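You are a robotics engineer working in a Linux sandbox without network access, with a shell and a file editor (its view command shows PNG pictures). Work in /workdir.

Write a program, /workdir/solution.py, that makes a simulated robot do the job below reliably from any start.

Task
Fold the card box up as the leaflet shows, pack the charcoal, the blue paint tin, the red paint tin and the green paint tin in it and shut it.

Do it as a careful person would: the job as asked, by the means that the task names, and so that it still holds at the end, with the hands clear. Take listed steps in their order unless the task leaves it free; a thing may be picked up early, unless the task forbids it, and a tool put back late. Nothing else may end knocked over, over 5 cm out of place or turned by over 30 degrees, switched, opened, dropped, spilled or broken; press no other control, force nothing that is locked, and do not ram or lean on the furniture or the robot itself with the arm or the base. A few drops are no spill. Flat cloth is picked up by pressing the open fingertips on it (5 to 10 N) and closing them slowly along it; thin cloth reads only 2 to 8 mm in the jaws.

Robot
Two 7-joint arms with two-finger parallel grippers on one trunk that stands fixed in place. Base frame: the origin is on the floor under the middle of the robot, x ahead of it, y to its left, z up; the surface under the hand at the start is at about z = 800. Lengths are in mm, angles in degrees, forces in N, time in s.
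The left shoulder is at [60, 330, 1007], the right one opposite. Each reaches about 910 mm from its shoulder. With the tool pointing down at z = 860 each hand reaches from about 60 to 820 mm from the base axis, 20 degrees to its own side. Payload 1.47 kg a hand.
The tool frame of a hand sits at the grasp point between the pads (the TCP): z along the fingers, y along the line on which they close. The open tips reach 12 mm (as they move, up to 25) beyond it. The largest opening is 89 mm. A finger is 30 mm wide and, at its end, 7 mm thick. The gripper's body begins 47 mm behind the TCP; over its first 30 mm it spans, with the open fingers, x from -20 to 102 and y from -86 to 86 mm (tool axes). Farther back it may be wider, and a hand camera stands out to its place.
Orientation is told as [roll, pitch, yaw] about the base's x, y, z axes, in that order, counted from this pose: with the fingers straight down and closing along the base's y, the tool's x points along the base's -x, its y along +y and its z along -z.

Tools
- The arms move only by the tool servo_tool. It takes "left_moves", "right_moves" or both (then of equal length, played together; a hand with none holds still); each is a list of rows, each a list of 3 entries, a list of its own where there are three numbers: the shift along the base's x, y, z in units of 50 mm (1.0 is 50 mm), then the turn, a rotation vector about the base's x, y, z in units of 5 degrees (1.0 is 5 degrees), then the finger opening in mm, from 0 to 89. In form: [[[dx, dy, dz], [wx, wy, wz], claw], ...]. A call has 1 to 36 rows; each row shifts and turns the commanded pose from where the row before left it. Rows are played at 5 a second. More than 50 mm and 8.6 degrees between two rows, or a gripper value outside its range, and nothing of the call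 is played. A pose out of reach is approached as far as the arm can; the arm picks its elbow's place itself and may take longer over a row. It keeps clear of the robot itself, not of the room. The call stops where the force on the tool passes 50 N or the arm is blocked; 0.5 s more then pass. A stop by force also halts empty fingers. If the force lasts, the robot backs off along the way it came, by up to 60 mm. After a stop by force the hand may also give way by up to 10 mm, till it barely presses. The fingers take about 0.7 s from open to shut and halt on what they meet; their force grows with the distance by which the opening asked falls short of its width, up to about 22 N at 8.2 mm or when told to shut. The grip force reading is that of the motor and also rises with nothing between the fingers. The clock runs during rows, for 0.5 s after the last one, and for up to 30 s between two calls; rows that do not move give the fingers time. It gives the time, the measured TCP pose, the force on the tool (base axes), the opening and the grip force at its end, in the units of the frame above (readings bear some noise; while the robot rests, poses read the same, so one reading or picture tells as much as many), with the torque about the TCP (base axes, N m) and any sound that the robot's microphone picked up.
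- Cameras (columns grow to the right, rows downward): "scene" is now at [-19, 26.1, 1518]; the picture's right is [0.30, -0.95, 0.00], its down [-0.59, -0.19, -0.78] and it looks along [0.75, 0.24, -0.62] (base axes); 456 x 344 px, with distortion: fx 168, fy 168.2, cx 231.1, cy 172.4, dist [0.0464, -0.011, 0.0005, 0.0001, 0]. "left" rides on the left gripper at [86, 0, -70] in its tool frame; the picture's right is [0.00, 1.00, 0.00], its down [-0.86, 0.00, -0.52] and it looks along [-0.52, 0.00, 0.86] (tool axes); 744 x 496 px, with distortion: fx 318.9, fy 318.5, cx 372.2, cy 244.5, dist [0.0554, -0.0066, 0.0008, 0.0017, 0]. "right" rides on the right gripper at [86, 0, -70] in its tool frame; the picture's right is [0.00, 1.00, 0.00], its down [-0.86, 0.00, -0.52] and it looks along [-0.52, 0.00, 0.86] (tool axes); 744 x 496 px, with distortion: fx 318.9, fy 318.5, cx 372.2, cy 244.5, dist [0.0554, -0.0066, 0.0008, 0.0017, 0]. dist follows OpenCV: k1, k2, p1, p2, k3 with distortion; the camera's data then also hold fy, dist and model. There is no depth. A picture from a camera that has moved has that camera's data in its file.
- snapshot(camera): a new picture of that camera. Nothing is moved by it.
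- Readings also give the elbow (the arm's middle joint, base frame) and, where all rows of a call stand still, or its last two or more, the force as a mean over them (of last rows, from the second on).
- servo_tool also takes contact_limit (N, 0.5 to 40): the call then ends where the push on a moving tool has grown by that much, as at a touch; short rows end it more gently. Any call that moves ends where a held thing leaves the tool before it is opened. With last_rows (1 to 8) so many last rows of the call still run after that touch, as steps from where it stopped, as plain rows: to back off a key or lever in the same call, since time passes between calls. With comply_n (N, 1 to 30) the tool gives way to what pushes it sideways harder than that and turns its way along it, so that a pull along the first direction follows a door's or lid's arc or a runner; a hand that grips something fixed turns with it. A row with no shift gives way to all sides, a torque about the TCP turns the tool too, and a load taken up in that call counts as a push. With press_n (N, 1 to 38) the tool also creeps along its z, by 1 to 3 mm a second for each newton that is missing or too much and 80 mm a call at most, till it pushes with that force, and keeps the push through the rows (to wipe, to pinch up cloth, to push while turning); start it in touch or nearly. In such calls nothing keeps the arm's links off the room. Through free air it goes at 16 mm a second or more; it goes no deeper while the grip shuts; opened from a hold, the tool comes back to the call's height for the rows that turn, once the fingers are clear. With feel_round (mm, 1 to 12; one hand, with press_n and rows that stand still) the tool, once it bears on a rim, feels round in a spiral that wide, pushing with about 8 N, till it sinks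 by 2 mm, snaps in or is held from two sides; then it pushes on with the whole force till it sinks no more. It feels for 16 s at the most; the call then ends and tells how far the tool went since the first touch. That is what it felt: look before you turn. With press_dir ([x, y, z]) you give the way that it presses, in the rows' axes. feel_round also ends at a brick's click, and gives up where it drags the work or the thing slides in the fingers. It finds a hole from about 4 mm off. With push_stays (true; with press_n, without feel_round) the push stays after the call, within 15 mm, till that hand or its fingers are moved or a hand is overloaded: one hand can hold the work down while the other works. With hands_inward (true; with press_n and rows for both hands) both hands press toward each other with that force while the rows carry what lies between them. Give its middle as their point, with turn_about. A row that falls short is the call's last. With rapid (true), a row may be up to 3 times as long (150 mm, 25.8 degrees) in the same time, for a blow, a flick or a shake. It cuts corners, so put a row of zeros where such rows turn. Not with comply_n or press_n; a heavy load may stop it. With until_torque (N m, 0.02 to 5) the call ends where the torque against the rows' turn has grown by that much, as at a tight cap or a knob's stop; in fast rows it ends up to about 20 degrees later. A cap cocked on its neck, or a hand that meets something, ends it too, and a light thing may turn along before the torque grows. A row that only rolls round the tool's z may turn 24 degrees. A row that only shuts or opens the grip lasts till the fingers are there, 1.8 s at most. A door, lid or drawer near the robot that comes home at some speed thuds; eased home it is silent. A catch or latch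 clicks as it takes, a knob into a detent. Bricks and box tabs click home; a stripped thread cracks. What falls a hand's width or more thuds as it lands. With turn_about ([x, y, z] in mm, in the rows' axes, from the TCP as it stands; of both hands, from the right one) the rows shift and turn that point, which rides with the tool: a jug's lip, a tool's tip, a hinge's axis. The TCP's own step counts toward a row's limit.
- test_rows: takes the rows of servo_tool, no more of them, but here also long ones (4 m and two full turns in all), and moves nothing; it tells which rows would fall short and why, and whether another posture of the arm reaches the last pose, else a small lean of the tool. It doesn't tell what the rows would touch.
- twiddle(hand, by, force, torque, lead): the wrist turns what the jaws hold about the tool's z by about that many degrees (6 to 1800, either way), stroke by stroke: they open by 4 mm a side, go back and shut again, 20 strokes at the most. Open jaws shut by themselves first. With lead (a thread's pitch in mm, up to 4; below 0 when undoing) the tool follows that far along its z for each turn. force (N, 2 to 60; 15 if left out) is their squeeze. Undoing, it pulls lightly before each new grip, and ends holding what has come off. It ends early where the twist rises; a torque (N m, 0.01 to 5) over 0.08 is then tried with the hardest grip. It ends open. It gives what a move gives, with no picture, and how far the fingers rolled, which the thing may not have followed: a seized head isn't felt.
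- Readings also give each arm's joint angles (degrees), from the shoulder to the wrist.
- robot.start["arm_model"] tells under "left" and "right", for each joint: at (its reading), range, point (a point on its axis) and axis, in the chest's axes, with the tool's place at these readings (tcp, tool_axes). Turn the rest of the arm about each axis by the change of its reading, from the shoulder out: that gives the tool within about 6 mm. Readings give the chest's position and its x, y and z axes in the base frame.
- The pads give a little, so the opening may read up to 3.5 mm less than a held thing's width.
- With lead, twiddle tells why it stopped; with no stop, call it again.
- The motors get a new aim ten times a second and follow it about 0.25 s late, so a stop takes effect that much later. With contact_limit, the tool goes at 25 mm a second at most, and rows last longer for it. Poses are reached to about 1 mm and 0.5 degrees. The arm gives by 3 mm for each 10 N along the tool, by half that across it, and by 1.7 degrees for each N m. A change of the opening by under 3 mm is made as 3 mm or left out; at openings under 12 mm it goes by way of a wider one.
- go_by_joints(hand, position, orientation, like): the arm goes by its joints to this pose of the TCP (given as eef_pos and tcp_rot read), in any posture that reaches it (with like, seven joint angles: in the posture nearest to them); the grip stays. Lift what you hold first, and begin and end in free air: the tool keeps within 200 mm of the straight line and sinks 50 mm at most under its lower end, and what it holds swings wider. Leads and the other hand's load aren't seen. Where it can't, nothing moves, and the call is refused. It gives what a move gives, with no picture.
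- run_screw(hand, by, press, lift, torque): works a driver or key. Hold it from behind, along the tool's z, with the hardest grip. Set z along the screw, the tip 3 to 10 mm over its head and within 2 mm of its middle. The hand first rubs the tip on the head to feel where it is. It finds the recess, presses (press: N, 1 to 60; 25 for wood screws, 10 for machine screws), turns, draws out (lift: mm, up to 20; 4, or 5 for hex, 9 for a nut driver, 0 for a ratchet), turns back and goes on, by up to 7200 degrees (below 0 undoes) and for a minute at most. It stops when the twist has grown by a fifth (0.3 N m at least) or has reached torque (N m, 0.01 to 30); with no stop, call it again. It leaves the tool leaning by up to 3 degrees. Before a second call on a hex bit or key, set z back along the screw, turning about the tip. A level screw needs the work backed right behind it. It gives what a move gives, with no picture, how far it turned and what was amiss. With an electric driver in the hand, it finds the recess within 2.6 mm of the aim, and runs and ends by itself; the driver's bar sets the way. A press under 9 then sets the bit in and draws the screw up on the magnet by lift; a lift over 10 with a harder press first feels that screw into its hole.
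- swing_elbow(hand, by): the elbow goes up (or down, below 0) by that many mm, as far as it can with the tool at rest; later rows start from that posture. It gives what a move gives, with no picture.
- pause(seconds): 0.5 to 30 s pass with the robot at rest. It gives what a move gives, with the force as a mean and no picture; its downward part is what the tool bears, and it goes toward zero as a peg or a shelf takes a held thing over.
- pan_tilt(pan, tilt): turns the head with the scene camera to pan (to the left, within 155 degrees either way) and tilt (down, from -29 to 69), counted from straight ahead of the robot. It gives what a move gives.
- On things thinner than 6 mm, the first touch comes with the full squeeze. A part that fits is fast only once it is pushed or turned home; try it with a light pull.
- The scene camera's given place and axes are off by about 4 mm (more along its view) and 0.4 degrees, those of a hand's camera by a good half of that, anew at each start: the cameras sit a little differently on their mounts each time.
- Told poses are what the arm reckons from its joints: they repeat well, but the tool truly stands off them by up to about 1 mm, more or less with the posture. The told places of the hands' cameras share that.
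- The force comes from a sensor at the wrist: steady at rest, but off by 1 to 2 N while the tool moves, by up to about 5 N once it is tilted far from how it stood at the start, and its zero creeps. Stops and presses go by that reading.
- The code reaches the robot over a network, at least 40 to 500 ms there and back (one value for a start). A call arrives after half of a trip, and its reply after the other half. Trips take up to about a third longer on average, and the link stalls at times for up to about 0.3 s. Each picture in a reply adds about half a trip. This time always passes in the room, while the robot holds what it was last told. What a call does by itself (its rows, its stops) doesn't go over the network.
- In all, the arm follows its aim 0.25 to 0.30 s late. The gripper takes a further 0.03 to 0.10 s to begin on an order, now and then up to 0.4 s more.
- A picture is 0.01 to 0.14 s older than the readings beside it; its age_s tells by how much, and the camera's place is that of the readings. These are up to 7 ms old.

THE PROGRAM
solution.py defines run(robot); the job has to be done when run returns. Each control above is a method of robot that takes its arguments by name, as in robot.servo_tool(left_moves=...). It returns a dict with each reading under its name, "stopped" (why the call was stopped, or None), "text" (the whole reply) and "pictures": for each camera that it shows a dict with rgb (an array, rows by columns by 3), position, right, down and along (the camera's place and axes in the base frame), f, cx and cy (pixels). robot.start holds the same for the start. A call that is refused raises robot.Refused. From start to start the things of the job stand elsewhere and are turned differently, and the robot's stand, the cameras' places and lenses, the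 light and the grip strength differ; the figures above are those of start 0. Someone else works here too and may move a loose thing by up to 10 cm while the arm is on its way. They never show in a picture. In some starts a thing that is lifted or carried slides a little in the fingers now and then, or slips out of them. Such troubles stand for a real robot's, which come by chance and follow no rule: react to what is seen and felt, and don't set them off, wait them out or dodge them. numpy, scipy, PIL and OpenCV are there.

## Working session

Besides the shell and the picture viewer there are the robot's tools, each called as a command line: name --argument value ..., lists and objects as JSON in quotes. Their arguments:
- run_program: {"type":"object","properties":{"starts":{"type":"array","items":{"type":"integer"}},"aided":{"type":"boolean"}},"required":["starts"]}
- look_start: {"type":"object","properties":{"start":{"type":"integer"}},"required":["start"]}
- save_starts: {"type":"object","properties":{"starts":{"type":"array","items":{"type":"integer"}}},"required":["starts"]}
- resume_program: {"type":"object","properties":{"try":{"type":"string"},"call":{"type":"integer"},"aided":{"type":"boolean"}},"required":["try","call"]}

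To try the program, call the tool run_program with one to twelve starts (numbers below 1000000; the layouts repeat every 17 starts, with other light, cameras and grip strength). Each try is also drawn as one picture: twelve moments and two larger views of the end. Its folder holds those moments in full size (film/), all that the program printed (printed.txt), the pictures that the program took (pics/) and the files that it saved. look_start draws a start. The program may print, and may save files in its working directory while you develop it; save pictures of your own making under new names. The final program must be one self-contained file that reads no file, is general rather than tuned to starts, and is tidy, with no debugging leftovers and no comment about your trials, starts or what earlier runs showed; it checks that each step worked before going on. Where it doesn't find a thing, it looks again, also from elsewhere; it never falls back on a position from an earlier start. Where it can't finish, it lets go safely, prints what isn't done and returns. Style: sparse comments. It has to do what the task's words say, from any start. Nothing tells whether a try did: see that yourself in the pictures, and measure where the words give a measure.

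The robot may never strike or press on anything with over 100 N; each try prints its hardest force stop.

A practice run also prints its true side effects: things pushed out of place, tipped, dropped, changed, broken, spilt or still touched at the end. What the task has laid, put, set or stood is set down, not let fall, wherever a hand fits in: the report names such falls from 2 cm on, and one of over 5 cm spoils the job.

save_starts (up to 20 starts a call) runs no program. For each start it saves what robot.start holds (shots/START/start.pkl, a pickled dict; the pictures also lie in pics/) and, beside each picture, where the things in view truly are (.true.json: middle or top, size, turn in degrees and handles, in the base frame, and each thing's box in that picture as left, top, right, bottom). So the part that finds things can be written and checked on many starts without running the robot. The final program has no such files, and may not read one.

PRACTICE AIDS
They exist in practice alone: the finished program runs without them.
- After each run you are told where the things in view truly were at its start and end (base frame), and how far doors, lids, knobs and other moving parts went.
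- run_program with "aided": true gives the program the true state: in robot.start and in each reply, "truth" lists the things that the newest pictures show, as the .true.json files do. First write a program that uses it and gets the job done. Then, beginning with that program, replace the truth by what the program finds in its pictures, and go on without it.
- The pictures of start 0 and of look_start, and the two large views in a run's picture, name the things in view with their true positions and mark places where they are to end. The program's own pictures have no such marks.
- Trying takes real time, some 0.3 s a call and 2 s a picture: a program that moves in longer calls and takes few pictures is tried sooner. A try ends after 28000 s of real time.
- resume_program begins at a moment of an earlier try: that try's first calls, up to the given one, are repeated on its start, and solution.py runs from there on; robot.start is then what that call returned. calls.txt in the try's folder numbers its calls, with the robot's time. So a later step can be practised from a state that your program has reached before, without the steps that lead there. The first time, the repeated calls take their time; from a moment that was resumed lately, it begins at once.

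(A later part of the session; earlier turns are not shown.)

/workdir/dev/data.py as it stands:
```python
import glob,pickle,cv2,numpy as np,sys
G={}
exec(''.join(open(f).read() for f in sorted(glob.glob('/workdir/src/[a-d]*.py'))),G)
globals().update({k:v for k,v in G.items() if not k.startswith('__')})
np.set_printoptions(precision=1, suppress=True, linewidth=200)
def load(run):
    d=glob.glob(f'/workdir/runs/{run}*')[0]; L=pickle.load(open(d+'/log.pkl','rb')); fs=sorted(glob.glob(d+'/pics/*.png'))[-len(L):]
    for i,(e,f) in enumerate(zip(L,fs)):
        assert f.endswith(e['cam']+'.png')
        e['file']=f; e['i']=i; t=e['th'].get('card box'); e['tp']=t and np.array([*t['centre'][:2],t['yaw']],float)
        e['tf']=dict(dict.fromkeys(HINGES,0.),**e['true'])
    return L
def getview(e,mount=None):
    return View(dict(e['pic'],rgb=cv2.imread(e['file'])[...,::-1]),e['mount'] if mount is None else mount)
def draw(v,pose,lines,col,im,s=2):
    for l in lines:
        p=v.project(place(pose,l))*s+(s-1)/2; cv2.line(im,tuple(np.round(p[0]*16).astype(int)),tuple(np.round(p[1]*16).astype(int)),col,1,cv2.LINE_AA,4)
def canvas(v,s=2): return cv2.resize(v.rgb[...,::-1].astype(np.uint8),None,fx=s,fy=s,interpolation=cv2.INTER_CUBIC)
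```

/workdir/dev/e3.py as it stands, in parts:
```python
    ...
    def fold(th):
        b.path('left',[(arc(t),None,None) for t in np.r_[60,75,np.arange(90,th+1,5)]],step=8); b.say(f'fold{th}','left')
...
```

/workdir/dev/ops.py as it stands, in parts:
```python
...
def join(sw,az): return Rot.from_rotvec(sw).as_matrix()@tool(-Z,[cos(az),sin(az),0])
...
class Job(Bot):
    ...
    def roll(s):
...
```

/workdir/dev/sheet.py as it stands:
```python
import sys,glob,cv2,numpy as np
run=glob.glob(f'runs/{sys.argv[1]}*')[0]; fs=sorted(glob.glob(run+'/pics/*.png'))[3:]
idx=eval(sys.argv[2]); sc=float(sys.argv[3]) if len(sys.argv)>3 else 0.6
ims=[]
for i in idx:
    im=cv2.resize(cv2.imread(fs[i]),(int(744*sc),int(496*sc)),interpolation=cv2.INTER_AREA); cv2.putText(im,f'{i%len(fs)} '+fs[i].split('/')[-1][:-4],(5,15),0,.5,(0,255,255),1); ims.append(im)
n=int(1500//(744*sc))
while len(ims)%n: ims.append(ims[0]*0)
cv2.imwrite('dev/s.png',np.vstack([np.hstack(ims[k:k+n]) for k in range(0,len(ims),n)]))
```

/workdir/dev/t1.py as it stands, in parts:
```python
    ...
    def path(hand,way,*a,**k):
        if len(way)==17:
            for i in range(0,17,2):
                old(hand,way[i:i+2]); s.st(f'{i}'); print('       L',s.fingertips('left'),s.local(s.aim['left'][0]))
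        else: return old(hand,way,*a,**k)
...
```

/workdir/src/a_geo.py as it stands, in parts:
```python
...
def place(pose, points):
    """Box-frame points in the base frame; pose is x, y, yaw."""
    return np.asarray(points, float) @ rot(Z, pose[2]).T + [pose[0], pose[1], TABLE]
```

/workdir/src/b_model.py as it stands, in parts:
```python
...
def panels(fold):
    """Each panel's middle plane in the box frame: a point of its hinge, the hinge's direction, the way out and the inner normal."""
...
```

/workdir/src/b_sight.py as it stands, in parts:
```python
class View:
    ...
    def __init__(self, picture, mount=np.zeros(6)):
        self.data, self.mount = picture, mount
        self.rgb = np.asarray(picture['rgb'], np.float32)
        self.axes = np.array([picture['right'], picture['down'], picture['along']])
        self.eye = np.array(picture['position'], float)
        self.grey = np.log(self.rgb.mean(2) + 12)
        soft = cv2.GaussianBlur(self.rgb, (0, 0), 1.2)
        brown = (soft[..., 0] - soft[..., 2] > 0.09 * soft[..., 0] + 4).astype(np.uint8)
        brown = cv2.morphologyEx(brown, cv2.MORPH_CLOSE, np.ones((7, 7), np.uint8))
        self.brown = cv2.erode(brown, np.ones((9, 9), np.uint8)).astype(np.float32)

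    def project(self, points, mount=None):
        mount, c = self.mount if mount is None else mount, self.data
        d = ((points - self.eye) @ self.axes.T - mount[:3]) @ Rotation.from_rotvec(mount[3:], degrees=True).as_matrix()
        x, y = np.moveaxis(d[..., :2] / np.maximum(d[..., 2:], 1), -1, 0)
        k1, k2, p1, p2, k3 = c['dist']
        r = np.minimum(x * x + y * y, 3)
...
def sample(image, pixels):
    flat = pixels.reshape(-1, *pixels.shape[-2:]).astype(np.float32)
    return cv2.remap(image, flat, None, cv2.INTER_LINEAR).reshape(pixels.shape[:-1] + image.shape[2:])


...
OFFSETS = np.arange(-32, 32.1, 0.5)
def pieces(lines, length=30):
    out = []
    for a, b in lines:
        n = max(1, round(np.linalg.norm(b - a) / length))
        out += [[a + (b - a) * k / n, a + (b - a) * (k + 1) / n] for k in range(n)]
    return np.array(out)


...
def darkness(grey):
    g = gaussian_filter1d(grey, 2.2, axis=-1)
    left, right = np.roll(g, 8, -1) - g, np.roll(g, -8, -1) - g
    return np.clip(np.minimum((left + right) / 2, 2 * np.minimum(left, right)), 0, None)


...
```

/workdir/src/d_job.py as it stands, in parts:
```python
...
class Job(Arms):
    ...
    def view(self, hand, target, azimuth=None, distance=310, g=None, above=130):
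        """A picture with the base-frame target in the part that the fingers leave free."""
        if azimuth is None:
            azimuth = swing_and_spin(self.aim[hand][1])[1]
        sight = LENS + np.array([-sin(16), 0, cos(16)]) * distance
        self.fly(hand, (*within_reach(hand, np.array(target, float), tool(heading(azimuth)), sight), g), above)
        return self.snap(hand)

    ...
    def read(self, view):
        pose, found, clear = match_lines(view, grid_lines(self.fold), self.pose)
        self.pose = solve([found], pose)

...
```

```bash
cd /workdir; for s in 1 7 10; do echo == $s; grep -v "^ *[0-9]* *[0-9]*s \(calibrate\|survey\)" runs/079_start$s/trace.txt | cut -c1-150 | sed 's/err \[[^]]*\]//' ; done
```

```text
== 1
 28   56s slide  [590. 188.   2.]  
 51  101s crack left -> -3.2 [595. 190.   1.]  side-=28
 61  124s fold_side side- [595. 190.   1.]  ear--=-32 side-=92 ear-+=-32
 70  140s slide  [537. 170.  -2.]  
 77  150s slide  [529. 170.  -2.]  
 92  182s crack left -> -2.2 [531. 172.  -2.]  side+=28
102  205s fold_side side+ [531. 172.  -2.]  ear+-=-14 side+=74 ear++=-14
109  230s fold_ear ear-+ [531. 172.  -2.]  side-=89 ear-+=87
116  254s fold_ear ear++ [531. 172.  -2.]  side+=86 ear++=88
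130  297s fold_ear ear+- [525. 170.  -1.]  ear+-=83
144  336s fold_ear ear-- [526. 169.  -1.]  ear--=88
153  354s crack right -> -2.8 [526. 170.  -1.]  inner=19 top=8
165  386s raise_front  [527. 171.  -1.]  inner=14 top=25 front=36 side+=83
   !! 174 heard: click, click
185  425s roll_front  [526. 170.  -1.]  inner=92 top=87 front=89 ear+-=90 side+=90
197  444s draw_tray  [575.  65.   0.]  
212  472s crack left -> 1.1 [577.  67.   0.]  flap=31
229  514s raise_back  [576.  65.   0.]  back=2 flap=50
244  545s crack left -> 0.6 [572.  62.   0.]  wing-=26
253  567s fold_wing wing- [572.  62.   0.]  wing-=88
261  585s crack left -> 0.1 [572.  62.   0.]  wing+=29
271  608s fold_wing wing+ [572.  62.   0.]  wing+=87
279  628s fold_flap  [572.  62.   0.]  flap=68
291  647s draw_tray  [530.  59.   0.]  back=4
304  690s raise_lid  [530.  58.   0.]  back=38
    packed charcoal [-1. 44. 13.]
317  711s pack charcoal [531.  58.   0.]  
    packed blue [ 52. -22.  13.]
332  732s pack blue [531.  58.   0.]  
    packed red [ -1. -22.  13.]
347  754s pack red [531.  58.   0.]  
    packed green [-52. -21.  13.]
362  776s pack green [531.  58.   0.]  
   in flap=105 top=85 lid=74 front=90 inner=94 back=90 wing-=88 [531.  57.   0.] [-2.4  5.9  9. ] [ 0.  -3.4 -0.6] [ -0.6 -79.   67.5] 0.0
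   stop front=90 top=85 inner=94 lid=78 flap=98 back=90 wing-=88 [531.  57.   0.] [1.5 2.7 3.3] [-0.5 -3.7  0.2] [ -0.4 -93.9  26.5] 60.1
   pressed front=90 top=85 inner=94 flap=88 lid=92 wing-=88 wing+=88 [531.  60.   0.] [-5.5  4.1 16.7] [ 0.1  0.1 -0.7] [ -1.5 -91.5  27.3] 60.1
393  854s shut  [532.  60.   0.]  inner=94 top=85 ear-+=90 back=88 lid=93 flap=86
{'left': array([-1.4,  2.3, -0.4, -0.2, -0.2, -0.1]), 'right': array([-2.1,  0.6, -3.1,  0.2, -0.2,  0.1])}
== 7
 28   65s slide  [444. 234.   2.]  
 50  121s crack left -> -2.8 [450. 236.   1.]  side-=27
 60  148s fold_side side- [450. 236.   1.]  ear--=-36 side-=93 ear-+=-36
 69  166s slide  [414. 230.   0.]  
 85  205s crack left -> -3.1 [415. 233.   0.]  side+=21
 95  231s fold_side side+ [415. 233.   0.]  ear+-=-21 ear++=-21 side+=78
102  259s fold_ear ear-+ [415. 233.   0.]  side-=90 ear-+=88
109  287s fold_ear ear++ [415. 233.   0.]  ear++=87 side+=88
123  333s fold_ear ear+- [412. 230.   0.]  ear+-=88
138  381s fold_ear ear-- [411. 227.   0.]  ear--=88
147  402s crack right -> -3.0 [411. 228.   0.]  top=4 inner=26
159  438s raise_front  [412. 229.   0.]  front=36 top=26 inner=14
   STOPPED: stopped in row 20 (right hand): the held thing left the tool; the commanded pose is now the measured
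   !! 172 heard: click, click
180  487s roll_front  [412. 228.   0.]  ear--=90 front=90 top=82 inner=97 ear+-=90
192  511s draw_tray  [425. 106.   0.]  
206  544s crack left -> -0.4 [427. 109.   0.]  flap=32
223  592s raise_back  [426. 106.   0.]  back=3 flap=50
238  629s crack left -> 0.8 [423. 103.   0.]  wing-=26
247  654s fold_wing wing- [424. 102.   0.]  wing-=88
256  676s crack left -> -0.6 [423. 103.   0.]  wing+=27
265  701s fold_wing wing+ [423. 103.   0.]  wing+=87
273  725s fold_flap  [423. 103.   0.]  flap=72
285  748s draw_tray  [424. 107.   0.]  top=80 inner=99 back=4
298  795s raise_lid  [424. 107.   0.]  back=39 side+=90
    packed charcoal [ 0. 46. 13.]
311  820s pack charcoal [424. 107.   0.]  
    packed blue [ 53. -22.  13.]
326  847s pack blue [424. 107.   0.]  
    packed red [  1. -23.  13.]
341  872s pack red [424. 107.   0.]  
    packed green [-52. -22.  13.]
356  898s pack green [424. 107.   0.]  
   in flap=104 top=80 lid=76 front=90 inner=99 back=90 wing-=88 [425. 107.   0.] [-4.6  7.  10.8] [ 0.4 -4.3  0.1] [ -0.7 -78.8  67. ] 0.0
   stop front=90 top=80 inner=99 flap=96 lid=81 back=90 wing-=88 [425. 108.   0.] [-0.1  1.8  1.9] [-0.1 -2.5  0.4] [ -0.2 -92.5  27.7] 60.0
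   pressed front=90 top=80 inner=99 flap=88 lid=92 wing-=88 wing+=88 [425. 109.   0.] [-6.8  3.8 15.7] [ 0.2 -0.1  0.4] [ -0.7 -91.6  28. ] 60.0
385  984s shut  [426. 109.   0.]  ear-+=89 back=88 lid=93 ear++=90 flap=87
{'left': array([ 1.3, -1.6,  0.8, -0.1, -0.2, -0.1]), 'right': array([ 0.3, -1. ,  2.9,  0.2, -0.3, -0.1])}
== 10
 28   54s slide  [648. 160.   0.]  
 35   64s slide  [640. 167.   0.]  
 57  108s crack left -> -2.0 [645. 169.  -1.]  side-=26
 67  132s fold_side side- [646. 169.  -1.]  ear-+=-36 side-=93 ear--=-36
 76  147s slide  [585. 165.  -4.]  
 88  168s slide  [579. 170.   1.]  
103  199s crack left -> -2.7 [580. 172.   2.]  side+=29
113  223s fold_side side+ [580. 172.   2.]  ear++=-12 side+=75 ear+-=-12
120  248s fold_ear ear-+ [580. 172.   2.]  ear-+=87 side-=90
127  273s fold_ear ear++ [580. 172.   2.]  ear++=86 side+=86
141  314s fold_ear ear+- [577. 170.   2.]  ear+-=89
155  354s fold_ear ear-- [575. 167.   1.]  ear--=87
165  373s crack right -> -3.8 [576. 169.   2.]  top=9 inner=16
177  406s raise_front  [576. 169.   1.]  front=34 top=29 inner=12
   !! 185 heard: click, click
197  445s roll_front  [575. 169.   1.]  ear--=90 side+=89 front=90 top=85 inner=94
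210  466s draw_tray  [626.  52.   0.]  
226  496s crack left -> -0.5 [629.  54.   0.]  flap=30
243  538s raise_back  [628.  52.   0.]  flap=51 back=2
258  571s crack left -> -0.5 [624.  51.   0.]  wing-=23
267  593s fold_wing wing- [624.  50.  -1.]  wing-=85
   !! 275 left hand out of reach, approached as far as the arm can: row 4 (row 4: the arm is stretched; short by 12.0 mm and 0.0 degrees)
275  611s crack left -> -1.5 [624.  51.   0.]  wing+=28
284  633s fold_wing wing+ [624.  51.   0.]  wing+=86
292  655s fold_flap  [624.  51.   0.]  flap=71
304  674s draw_tray  [581.  51.   0.]  back=4
317  716s raise_lid  [581.  51.   0.]  lid=2 back=38
    packed charcoal [ 1. 44. 13.]
330  737s pack charcoal [581.  51.   0.]  
   STOPPED: stopped in row 3 (right hand): the held thing left the tool; the commanded pose is now the measured 
    packed blue [  55. -156.   10.]
346  761s pack blue FALSE [581.  51.   0.]  
    packed blue [ 50. -22.  13.]
361  783s pack blue [581.  51.   0.]  
    packed red [  0. -23.  13.]
376  804s pack red [581.  51.   0.]  
    packed green [-51. -22.  13.]
391  826s pack green [581.  51.   0.]  
   in flap=105 top=84 lid=74 front=90 inner=95 back=90 wing-=88 [582.  49.   0.] [-2.7  5.5  9.7] [-0.3 -3.3 -0.3] [ -0.  -80.2  67.8] 0.0
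   stop front=90 top=84 inner=95 flap=96 lid=80 back=90 wing-=88 [582.  51.   0.] [0.7 2.3 2.7] [-0.5 -4.1  0.4] [  0.  -95.1  26.7] 60.0
   pressed front=90 top=84 inner=95 flap=88 lid=92 wing-=88 wing+=88 [582.  53.   0.] [-4.   3.  12.7] [ 0.   0.  -0.1] [ -0.4 -92.6  27.3] 60.0
421  906s shut  [582.  53.   0.]  ear-+=90 wing-=88 flap=87 lid=93 back=89 wing+=88 ear++=90
{'left': array([ 2. , -3.5,  1. , -0.3, -0.2, -0.2]), 'right': array([ 2. , -0.3, -0. ,  0.1, -0.3,  0.1])}
```

```bash
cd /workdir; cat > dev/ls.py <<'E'
import sys; sys.path.insert(0,'dev')
from data import *
for e in load(sys.argv[1]): print(e['i'],e['n'],e['cam'][0],e['tp'],' '.join(f'{k}={x:.0f}' for k,x in e['tf'].items() if abs(x)>2 and (len(sys.argv)>2)))
E
python3 dev/ls.py 079_start1 | awk '{printf "%s:%s%s ", $1,$2,$3}'; python3 dev/sheet.py 079_start1 "[13,15,17,19,20,21,23,24,25,26,27,28]" 0.66
```

```text
0:4l 1:6l 2:8l 3:10l 4:12l 5:15r 6:28l 7:31r 8:33r 9:35r 10:42l 11:61l 12:70l 13:77l 14:83l 15:102l 16:109l 17:116l 18:123l 19:130l 20:137r 21:144r 22:165r 23:185r 24:189r 25:197r 26:203l 27:219l 28:229l 29:236l 30:253l 31:271l 32:279l 33:283r 34:291r 35:304r 36:306r 37:317r 38:319r 39:321r 40:332r 41:334r 42:336r 43:347r 44:349r 45:351r 46:362r 47:373s 48:376s 49:382s 50:389l 51:393r 
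```

View /workdir/dev/s.png

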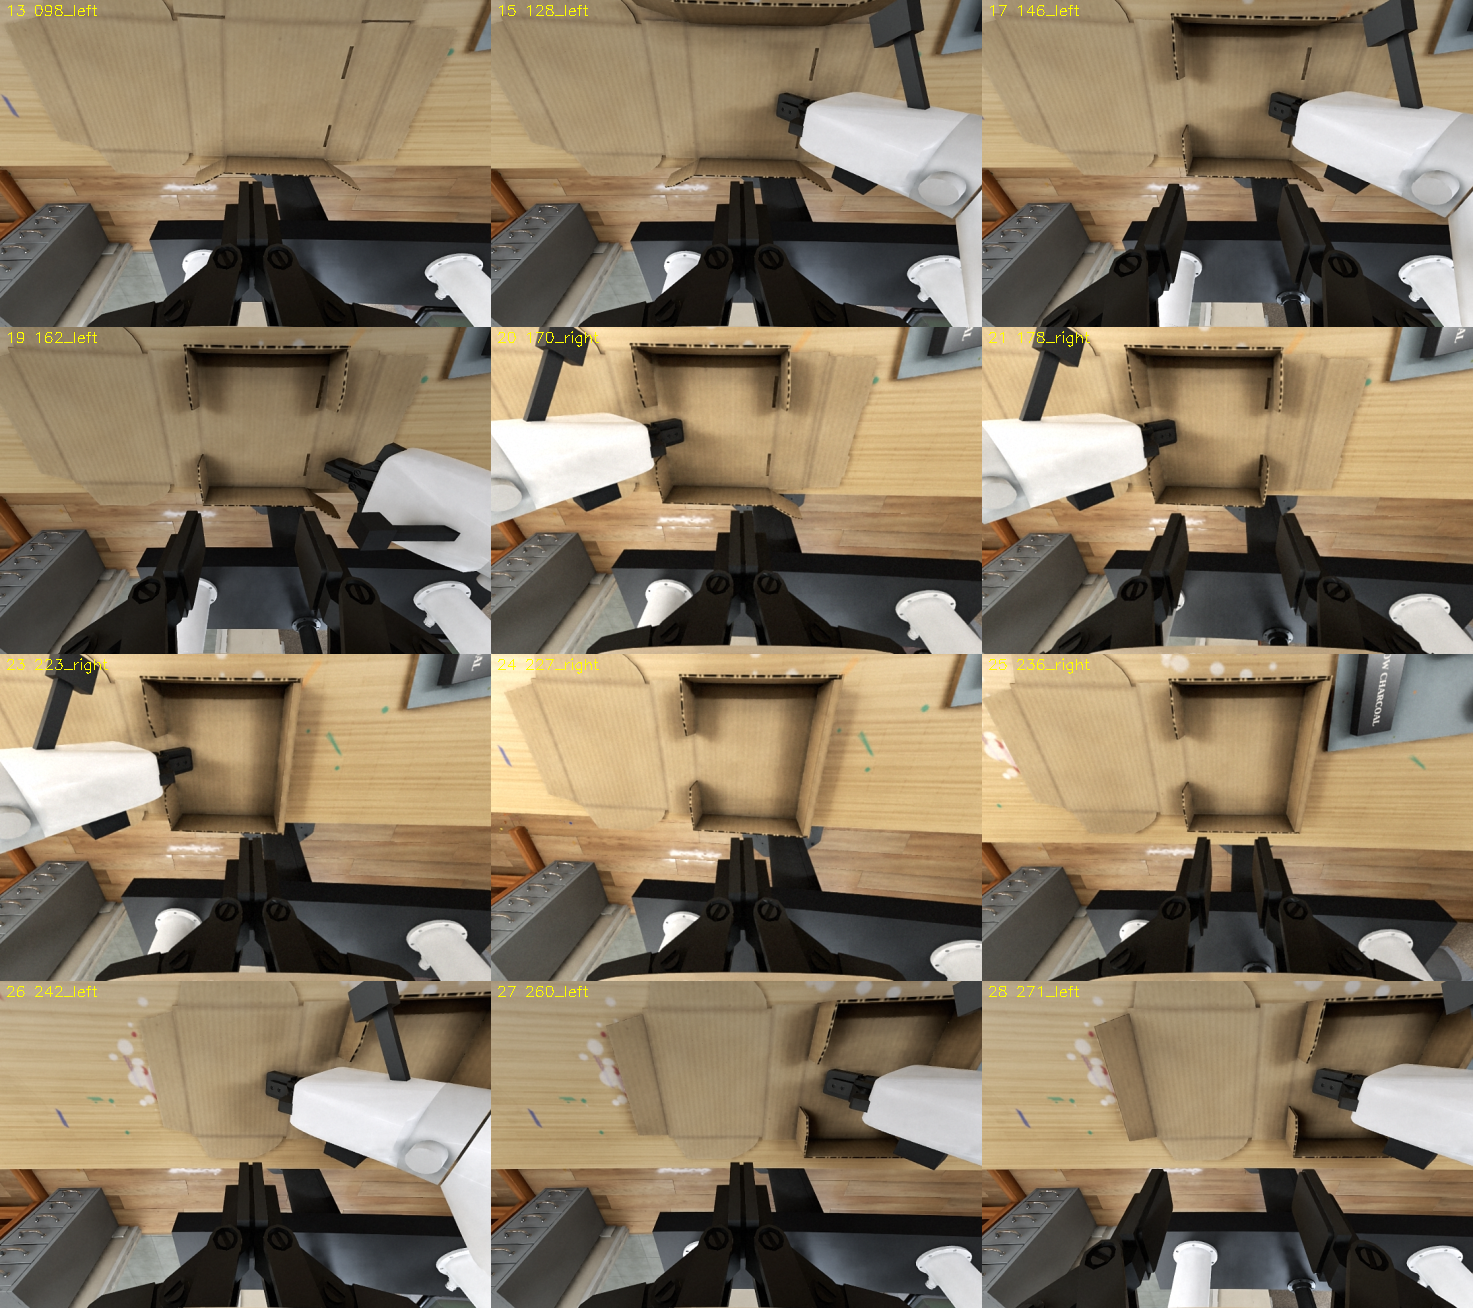

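```bash
cd /workdir; python3 dev/sheet.py 079_start1 "[29,30,31,32,33,35,36,39,40,46,50,51]" 0.66
```

```text
(no output)
```

View /workdir/dev/s.png

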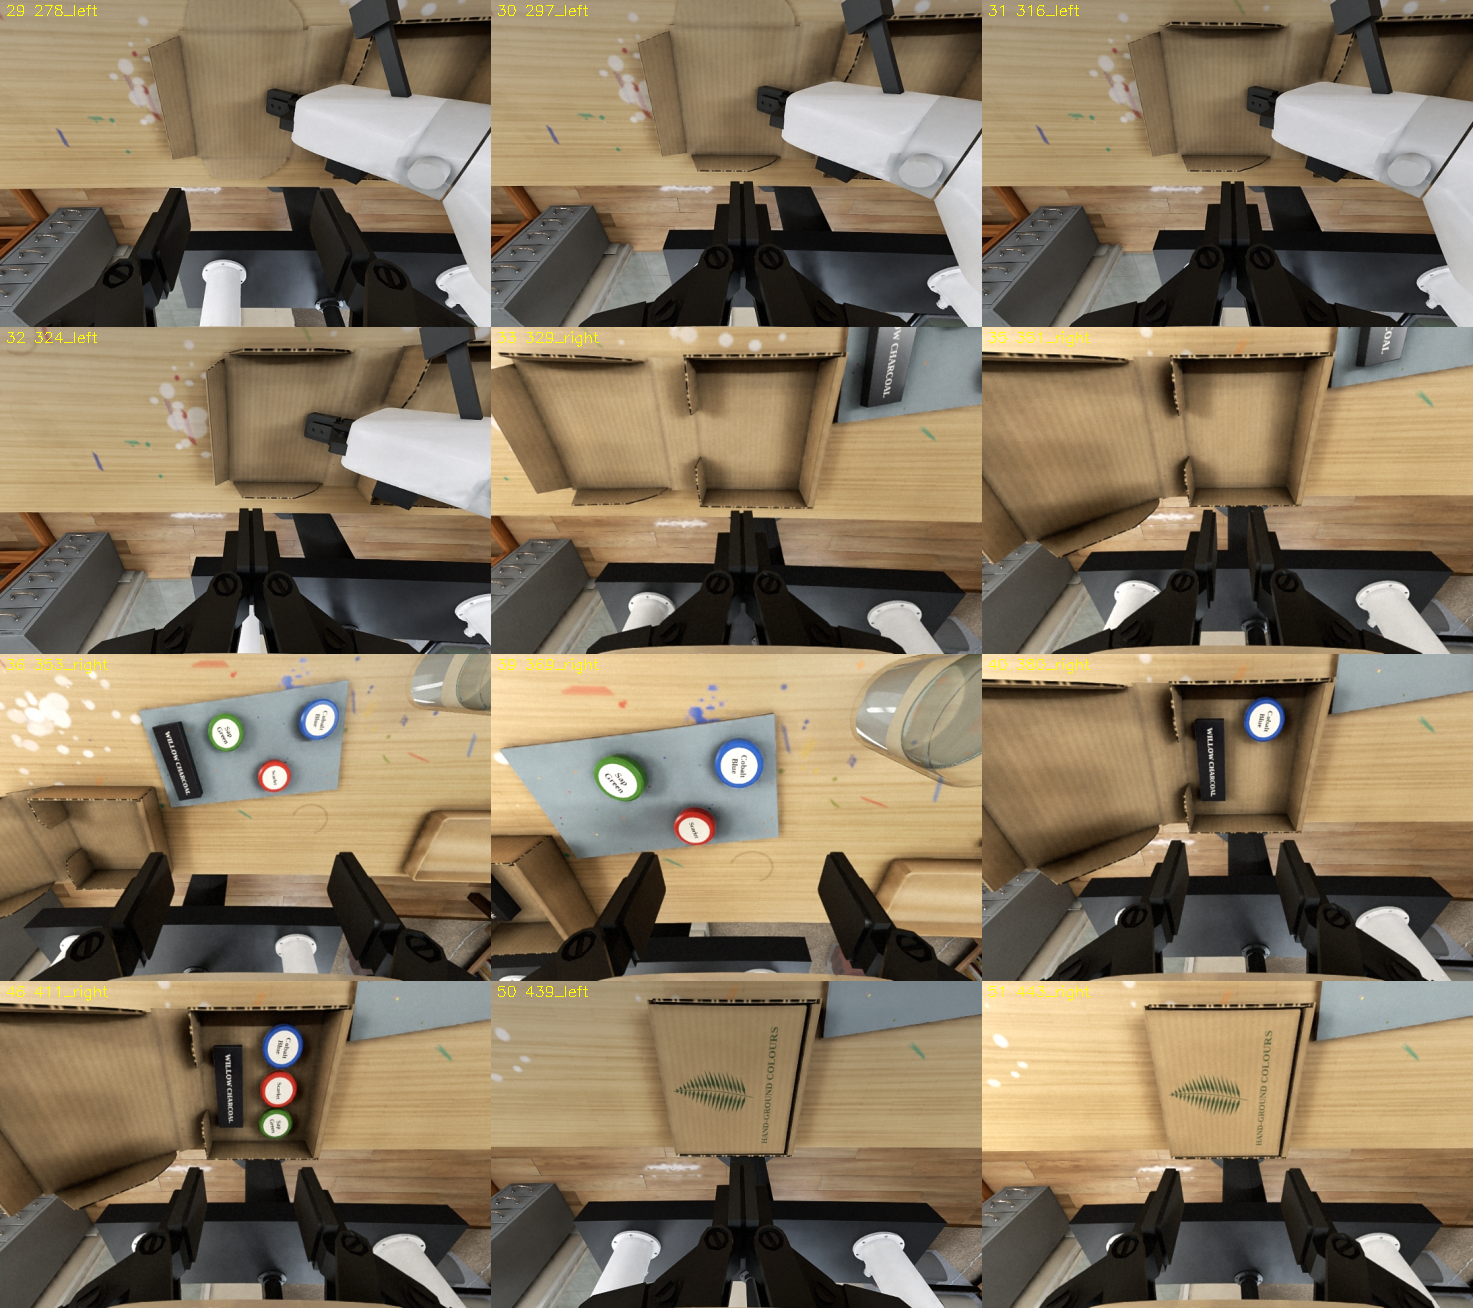

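```bash
cd /workdir; cat > dev/v4.py <<'E'
import sys; sys.path.insert(0,'dev')
from data import *
ims=[]
for run,i in (('079_start1',21),('079_start7',22),('079_start10',32),('059_start3',57)):
    e=load(run)[i]; v=getview(e)
    g=cv2.GaussianBlur(v.grey,(0,0),0.8)
    gx,gy=cv2.Sobel(g,-1,1,0)/8,cv2.Sobel(g,-1,0,1)/8
    a,b,c=[cv2.GaussianBlur(k,(0,0),2) for k in (gx*gx,gy*gy,gx*gy)]
    m=np.sqrt(np.maximum((a+b)/2-np.hypot((a-b)/2,c),0))
    ims.append(np.hstack([v.rgb[:310,:,::-1],np.clip(m[:310,:,None]*[1,1,1]*255/0.06,0,255)]).astype(np.uint8))
cv2.imwrite('dev/s.png',np.vstack(ims))
E
python3 dev/v4.py
```

```text
(no output)
```

View /workdir/dev/s.png

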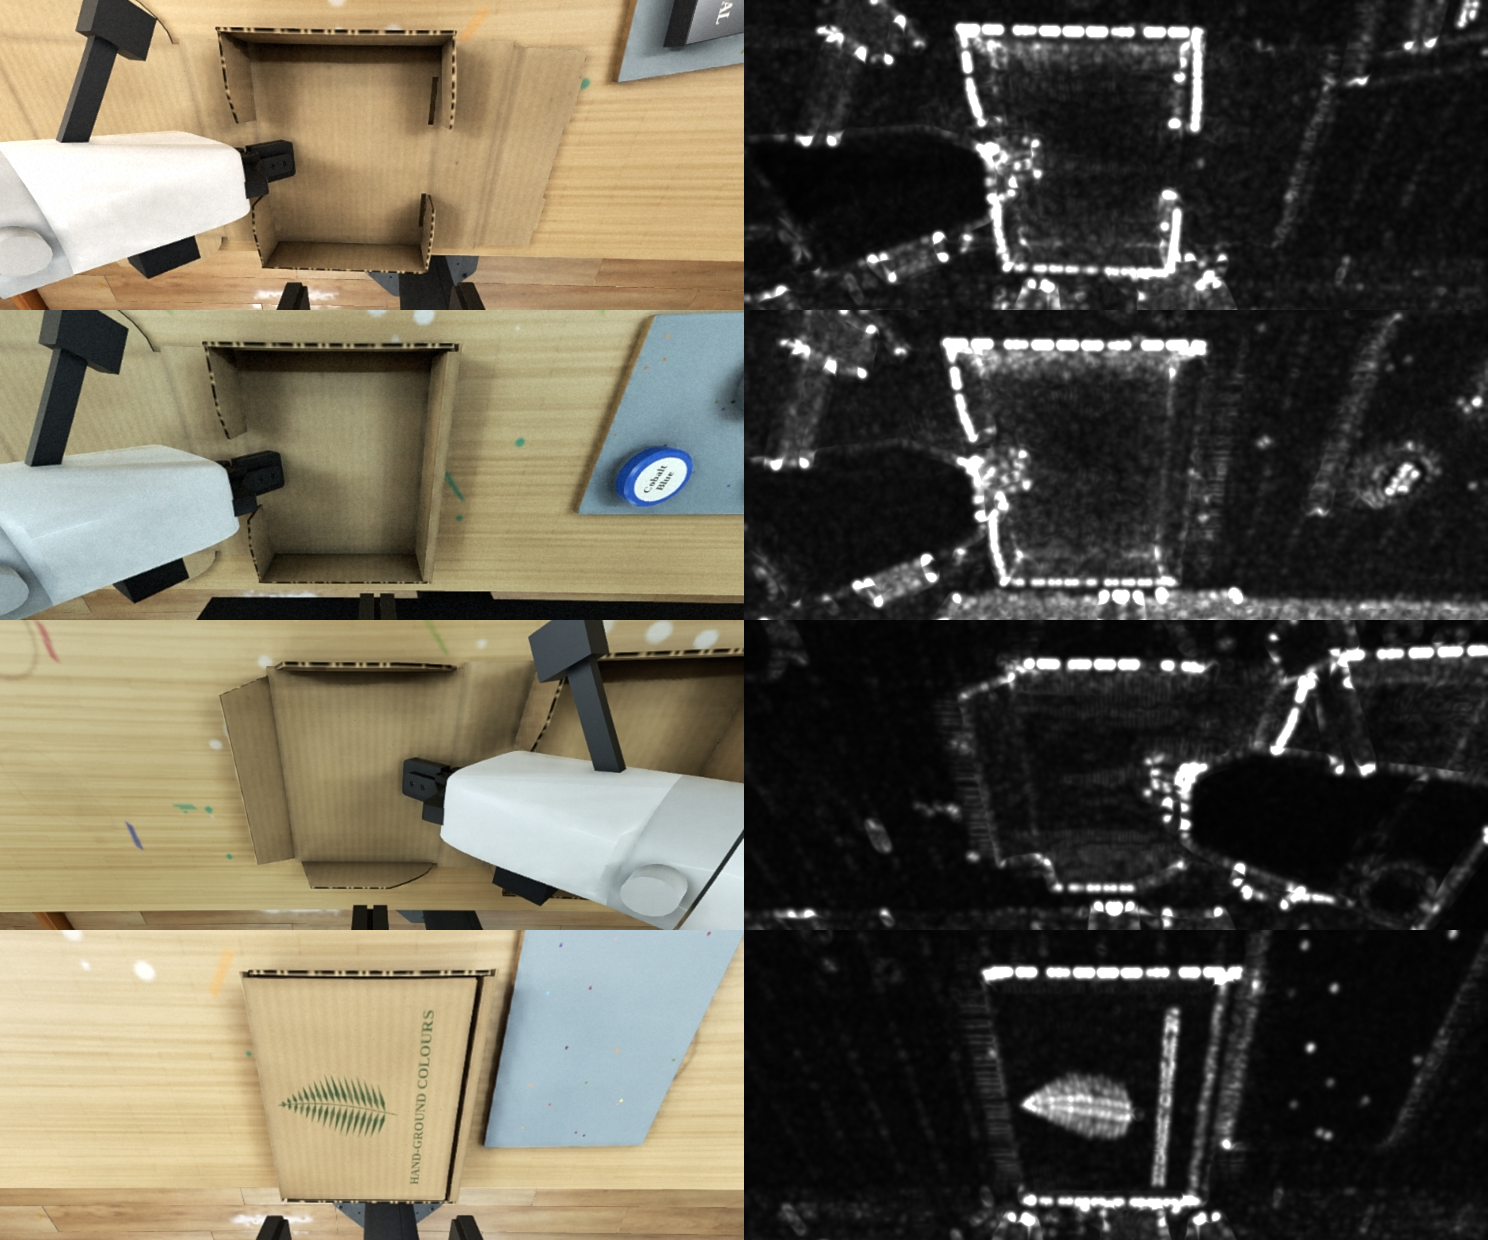

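```bash
cd /workdir; cp -r src dev/src_079; cat >> src/b_model.py <<'E'


CREASE, CUT, STEP = range(3)


def marks(fold):
    """What shows on the card: dark creases, dashed cut edges and steps in shade. Each has its panel, kind and ends."""
    frames, out = panels(fold), []
    flat = lambda *names: all(abs(fold[n]) < 8 for n in names)

    def add(panel, kind, along, away, lift=1.5):
        point, hinge, way, normal = frames[panel]
        out.append((panel, kind, point + np.outer(along * np.ones(2), hinge) + np.outer(away * np.ones(2), way) + normal * lift))
    shut, rolled = fold['lid'] > 45, fold['front'] > 70
    if flat('front'):
        for along in ((-85, -72), (-28, 28), (72, 85)):
            add('floor', CREASE, along, -81.5)
    if flat('front', 'top', 'inner'):
        add('inner', CREASE, (-85, 85), 0.5)
    if rolled:
        add('front', STEP, (-85, 85), 52.5, -1.5)
    if shut:
        add('floor', CREASE, (-80, 80), -72.5, 50)
        add('lid', STEP, (-80, 80), -1, -1.5)
    else:
        add('floor', STEP if rolled else CREASE, (34, 66), -73.5 if rolled else -76)
        add('floor', STEP if rolled else CREASE, (-66, -34), -73.5 if rolled else -76)
        if rolled:
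            add('inner', STEP, (-85, 85), -1, -1.5)
        if flat('back'):
            add('floor', CREASE, (-85, 85), 81.5)
        add('lid', CREASE, (-82, 82), 0)
        add('lid', CREASE if flat('flap') else STEP, (-76, 76), 153 if flat('flap') else 152)
        if fold['flap'] > 20:
            add('flap', STEP, (-66, 66), 41, 0)
    for e, s in ((1, '+'), (-1, '-')):
        if flat('side' + s):
            add('floor', CREASE, e * 91.5, (-72, 72))
            for k in (1, -1):
                add('floor', CREASE, e * 93, (k * 85, k * 130))
                add('side' + s, CREASE, k * 78.5, (6.5, 46.5))
        if fold['side' + s] > 50:
            add('side' + s, CUT, (-75, 75), 51, 0)
            if not shut:
                add('floor', STEP, e * 90, (-65, 65))
        for ear in ('ear' + s + '+', 'ear' + s + '-'):
            if fold[ear] > 50 and not shut and not (rolled and ear[-1] == '-'):
                add(ear, CUT, 51, (4, 30), 0)
                add(ear, CUT, (50, 44), (32, 54), 0)
        if not shut:
            add('lid', CREASE if flat('wing' + s) else STEP, e * (87 if flat('wing' + s) else 85.5), (12.5, 139.5))
            if fold['wing' + s] > 50:
                add('wing' + s, CUT, (56, 125), 41, 0)
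    return out
E
python3 - <<'E'
import re
p='/workdir/src/b_sight.py'; s=open(p).read()
s=s.replace("""        self.brown = cv2.erode(brown, np.ones((9, 9), np.uint8)).astype(np.float32)
""","""        self.brown = cv2.erode(brown, np.ones((9, 9), np.uint8)).astype(np.float32)
        soft = cv2.GaussianBlur(self.grey, (0, 0), 0.8)
        u, v = cv2.Sobel(soft, -1, 1, 0) / 8, cv2.Sobel(soft, -1, 0, 1) / 8
        a, b, c = (cv2.GaussianBlur(k, (0, 0), 2) for k in (u * u, v * v, u * v))
        self.dashes = np.sqrt(np.maximum((a + b) / 2 - np.hypot((a - b) / 2, c), 0))
        self.near_brown = cv2.dilate(self.brown, np.ones((17, 17), np.uint8))
""")
open(p,'w').write(s)
E
cat > dev/v5.py <<'E'
import sys; sys.path.insert(0,'dev')
from data import *
from collections import defaultdict
RUNS=['049','053','057','059_start3','059_start6','059_start8','059_start10','079_start1','079_start7','079_start10']
def resp(view,ends,kind):
    a, b = np.moveaxis(view.project(ends), 1, 0)
    normal = (b - a)[:, ::-1] * [1, -1] / (np.linalg.norm(b - a, axis=1, keepdims=True) + 1e-6)
    normal *= view.data['f'] / np.maximum((ends.mean(1) - view.eye) @ view.axes[2], 30)[:, None]
    along = a[:, None] + (b - a)[:, None] * np.linspace(0.03, 0.97, 16)[:, None]
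    pixels = along[:, :, None] + normal[:, None, None] * OFFSETS[:, None]
    g=sample(view.grey,pixels).mean(1); br=sample(view.brown,pixels).min(1); nb=sample(view.near_brown,pixels).min(1)
    if kind==CREASE: return np.tanh(darkness(g)/0.035),nb
    if kind==STEP:
        d=np.abs(gaussian_filter1d(g,1.6,axis=-1,order=1)); 
        return np.tanh(np.maximum(d-gaussian_filter1d(d,8,axis=-1),0)/0.008),nb
    d=sample(view.dashes,pixels).mean(1); d=d-np.maximum(np.roll(d,12,-1),np.roll(d,-12,-1))
    return np.tanh(np.maximum(d,0)/0.04),nb
if __name__=='__main__':
  S=defaultdict(list)
  for run in RUNS:
    try: L=load(run)
    except Exception as x: print(run,x); continue
    for e in L:
        if e['cam']=='scene' or 'card box' not in e['now'] or e['i']<6: continue
        if e['pose'] is None: continue
        v=getview(e)
        if np.linalg.norm((v.eye-place(e['tp'],[60,100,0]))[:2])>170: continue
        for panel,kind,ends in marks(e['tf']):
            pc=pieces([ends]); r,seen=resp(v,place(e['tp'],pc),kind)
            ok=seen[:,64]>.5
            if not ok.any(): continue
            pr=r[ok].mean(0); P=panels(e['tf'])[panel]; m=ends.mean(0)-P[0]
            j=54+pr[54:75].argmax()
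            S[(panel,kind,round(m@P[1]),round(m@P[2]))].append((OFFSETS[j],pr[j],np.median(pr),ok.mean()))
  for k in sorted(S):
    a=np.array(S[k]); print(k,len(a),'off',np.percentile(a[:,0],[10,50,90]),'resp',np.percentile(a[:,1]*100,[10,50,90]).astype(int),'bg',int(100*np.median(a[:,2])),'seen',round(a[:,3].mean(),1))
E
python3 dev/v5.py
```

```text
('ear++', 1, 47, 43) 148 off [-1.6  0.   1.2] resp [90 98 99] bg 0 seen 1.0
('ear++', 1, 51, 17) 127 off [-0.5  0.5  2. ] resp [82 92 97] bg 0 seen 1.0
('ear+-', 1, 47, 43) 40 off [-1.1  0.5  2. ] resp [57 94 97] bg 0 seen 1.0
('ear+-', 1, 51, 17) 40 off [-1.5  0.2  2. ] resp [52 90 95] bg 0 seen 1.0
('ear-+', 1, 47, 43) 138 off [-1.5 -0.2  0.5] resp [82 96 98] bg 0 seen 1.0
('ear-+', 1, 51, 17) 143 off [-2.5 -1.   0. ] resp [64 87 97] bg 0 seen 1.0
('ear--', 1, 47, 43) 24 off [-1.   0.   0.5] resp [26 88 94] bg 0 seen 1.0
('ear--', 1, 51, 17) 24 off [-2.   0.   0.8] resp [14 89 94] bg 0 seen 1.0
('flap', 2, 0, 41) 45 off [-2.   1.   2.5] resp [ 71  99 100] bg 4 seen 0.9
('floor', 0, -93, -108) 40 off [-2.5 -1.5  0. ] resp [ 99  99 100] bg 0 seen 1.0
('floor', 0, -93, 108) 36 off [-2.2 -0.5  0.5] resp [100 100 100] bg 0 seen 1.0
('floor', 0, -92, 0) 42 off [-1.  0.  1.] resp [93 95 97] bg 0 seen 0.9
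('floor', 0, -78, -82) 132 off [-0.5  0.5  2. ] resp [92 96 98] bg 0 seen 1.0
('floor', 0, -50, -76) 111 off [-1.5 -0.5  0.5] resp [100 100 100] bg 0 seen 1.0
('floor', 0, 0, -82) 105 off [-0.5  0.5  4. ] resp [89 94 97] bg 0 seen 0.9
('floor', 0, 0, -72) 9 off [-3.2 -1.5 -0.4] resp [100 100 100] bg 0 seen 1.0
('floor', 0, 0, 82) 217 off [-2.5  0.   2. ] resp [46 88 99] bg 0 seen 0.8
('floor', 0, 50, -76) 149 off [-2.  -1.   0.5] resp [100 100 100] bg 0 seen 1.0
('floor', 0, 78, -82) 129 off [-1.5  0.   4.5] resp [93 95 98] bg 0 seen 1.0
('floor', 0, 92, 0) 73 off [-1.   0.5  2. ] resp [82 89 93] bg 0 seen 1.0
('floor', 0, 93, -108) 71 off [-1.5  0.5  2. ] resp [ 99 100 100] bg 0 seen 1.0
('floor', 0, 93, 108) 63 off [-3.9 -1.5  0.5] resp [100 100 100] bg 0 seen 0.9
('floor', 2, -90, 0) 179 off [-2.  -0.5  0.5] resp [93 99 99] bg 4 seen 1.0
('floor', 2, -50, -74) 59 off [-3.6  0.5  1.6] resp [71 98 99] bg 0 seen 1.0
('floor', 2, 50, -74) 86 off [-4.   0.5  4.2] resp [63 97 99] bg 0 seen 1.0
('floor', 2, 90, 0) 164 off [-4.  -0.5  1. ] resp [ 99 100 100] bg 0 seen 0.9
('front', 2, 0, 52) 67 off [0.  1.5 2.5] resp [58 83 98] bg 8 seen 1.0
('front', 2, 0, 53) 2 off [2.1 2.5 2.9] resp [87 92 96] bg 4 seen 1.0
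('inner', 0, 0, 0) 105 off [-1.5 -0.5  0.8] resp [57 94 96] bg 0 seen 0.6
('inner', 0, 0, 1) 25 off [-1.5 -1.   0.5] resp [73 94 95] bg 0 seen 0.6
('inner', 2, 0, -1) 62 off [-1.  -0.2  4.4] resp [49 99 99] bg 11 seen 0.9
('lid', 0, -87, 76) 146 off [-1.5  0.   1.5] resp [92 96 98] bg 0 seen 0.9
('lid', 0, 0, 0) 228 off [-1.  0.  1.] resp [89 96 97] bg 0 seen 0.9
('lid', 0, 0, 153) 115 off [-1.   0.   1.5] resp [95 98 99] bg 0 seen 0.9
('lid', 0, 87, 76) 152 off [-2.   0.5  3. ] resp [55 92 96] bg 0 seen 0.9
('lid', 2, -86, 76) 55 off [-4.8 -2.  -0.5] resp [72 98 99] bg 5 seen 1.0
('lid', 2, 0, -1) 9 off [-4.5 -1.   0.6] resp [62 70 80] bg 4 seen 1.0
('lid', 2, 0, 152) 69 off [-4.  -0.5  0. ] resp [83 99 99] bg 5 seen 0.8
('lid', 2, 86, 76) 51 off [-4.5 -1.   0.5] resp [ 99 100 100] bg 4 seen 0.8
('side+', 0, -78, 26) 27 off [-2.  -0.5  1.2] resp [94 95 96] bg 0 seen 1.0
('side+', 0, 78, 26) 21 off [-1.5 -0.5  3. ] resp [92 94 95] bg 0 seen 1.0
('side+', 1, 0, 51) 173 off [-1.5  0.   1.5] resp [86 97 99] bg 0 seen 0.9
('side-', 0, -78, 26) 41 off [-2.5 -0.5  0.5] resp [96 98 98] bg 0 seen 1.0
('side-', 0, 78, 26) 35 off [-1.5  0.5  2. ] resp [89 92 94] bg 0 seen 1.0
('side-', 0, 78, 27) 1 off [0.5 0.5 0.5] resp [95 95 95] bg 0 seen 1.0
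('side-', 1, 0, 51) 205 off [-1.5  0.   1. ] resp [48 76 91] bg 0 seen 0.9
('wing+', 1, 90, 41) 33 off [-2.9 -0.5  1.9] resp [96 97 98] bg 0 seen 0.7
('wing+', 1, 91, 41) 18 off [-3.1 -2.  -0.5] resp [95 97 99] bg 0 seen 0.7
('wing-', 1, 90, 41) 40 off [-4.   0.   2.1] resp [64 75 94] bg 0 seen 1.0
('wing-', 1, 91, 41) 15 off [-0.6  1.   2. ] resp [65 75 88] bg 0 seen 1.0
```

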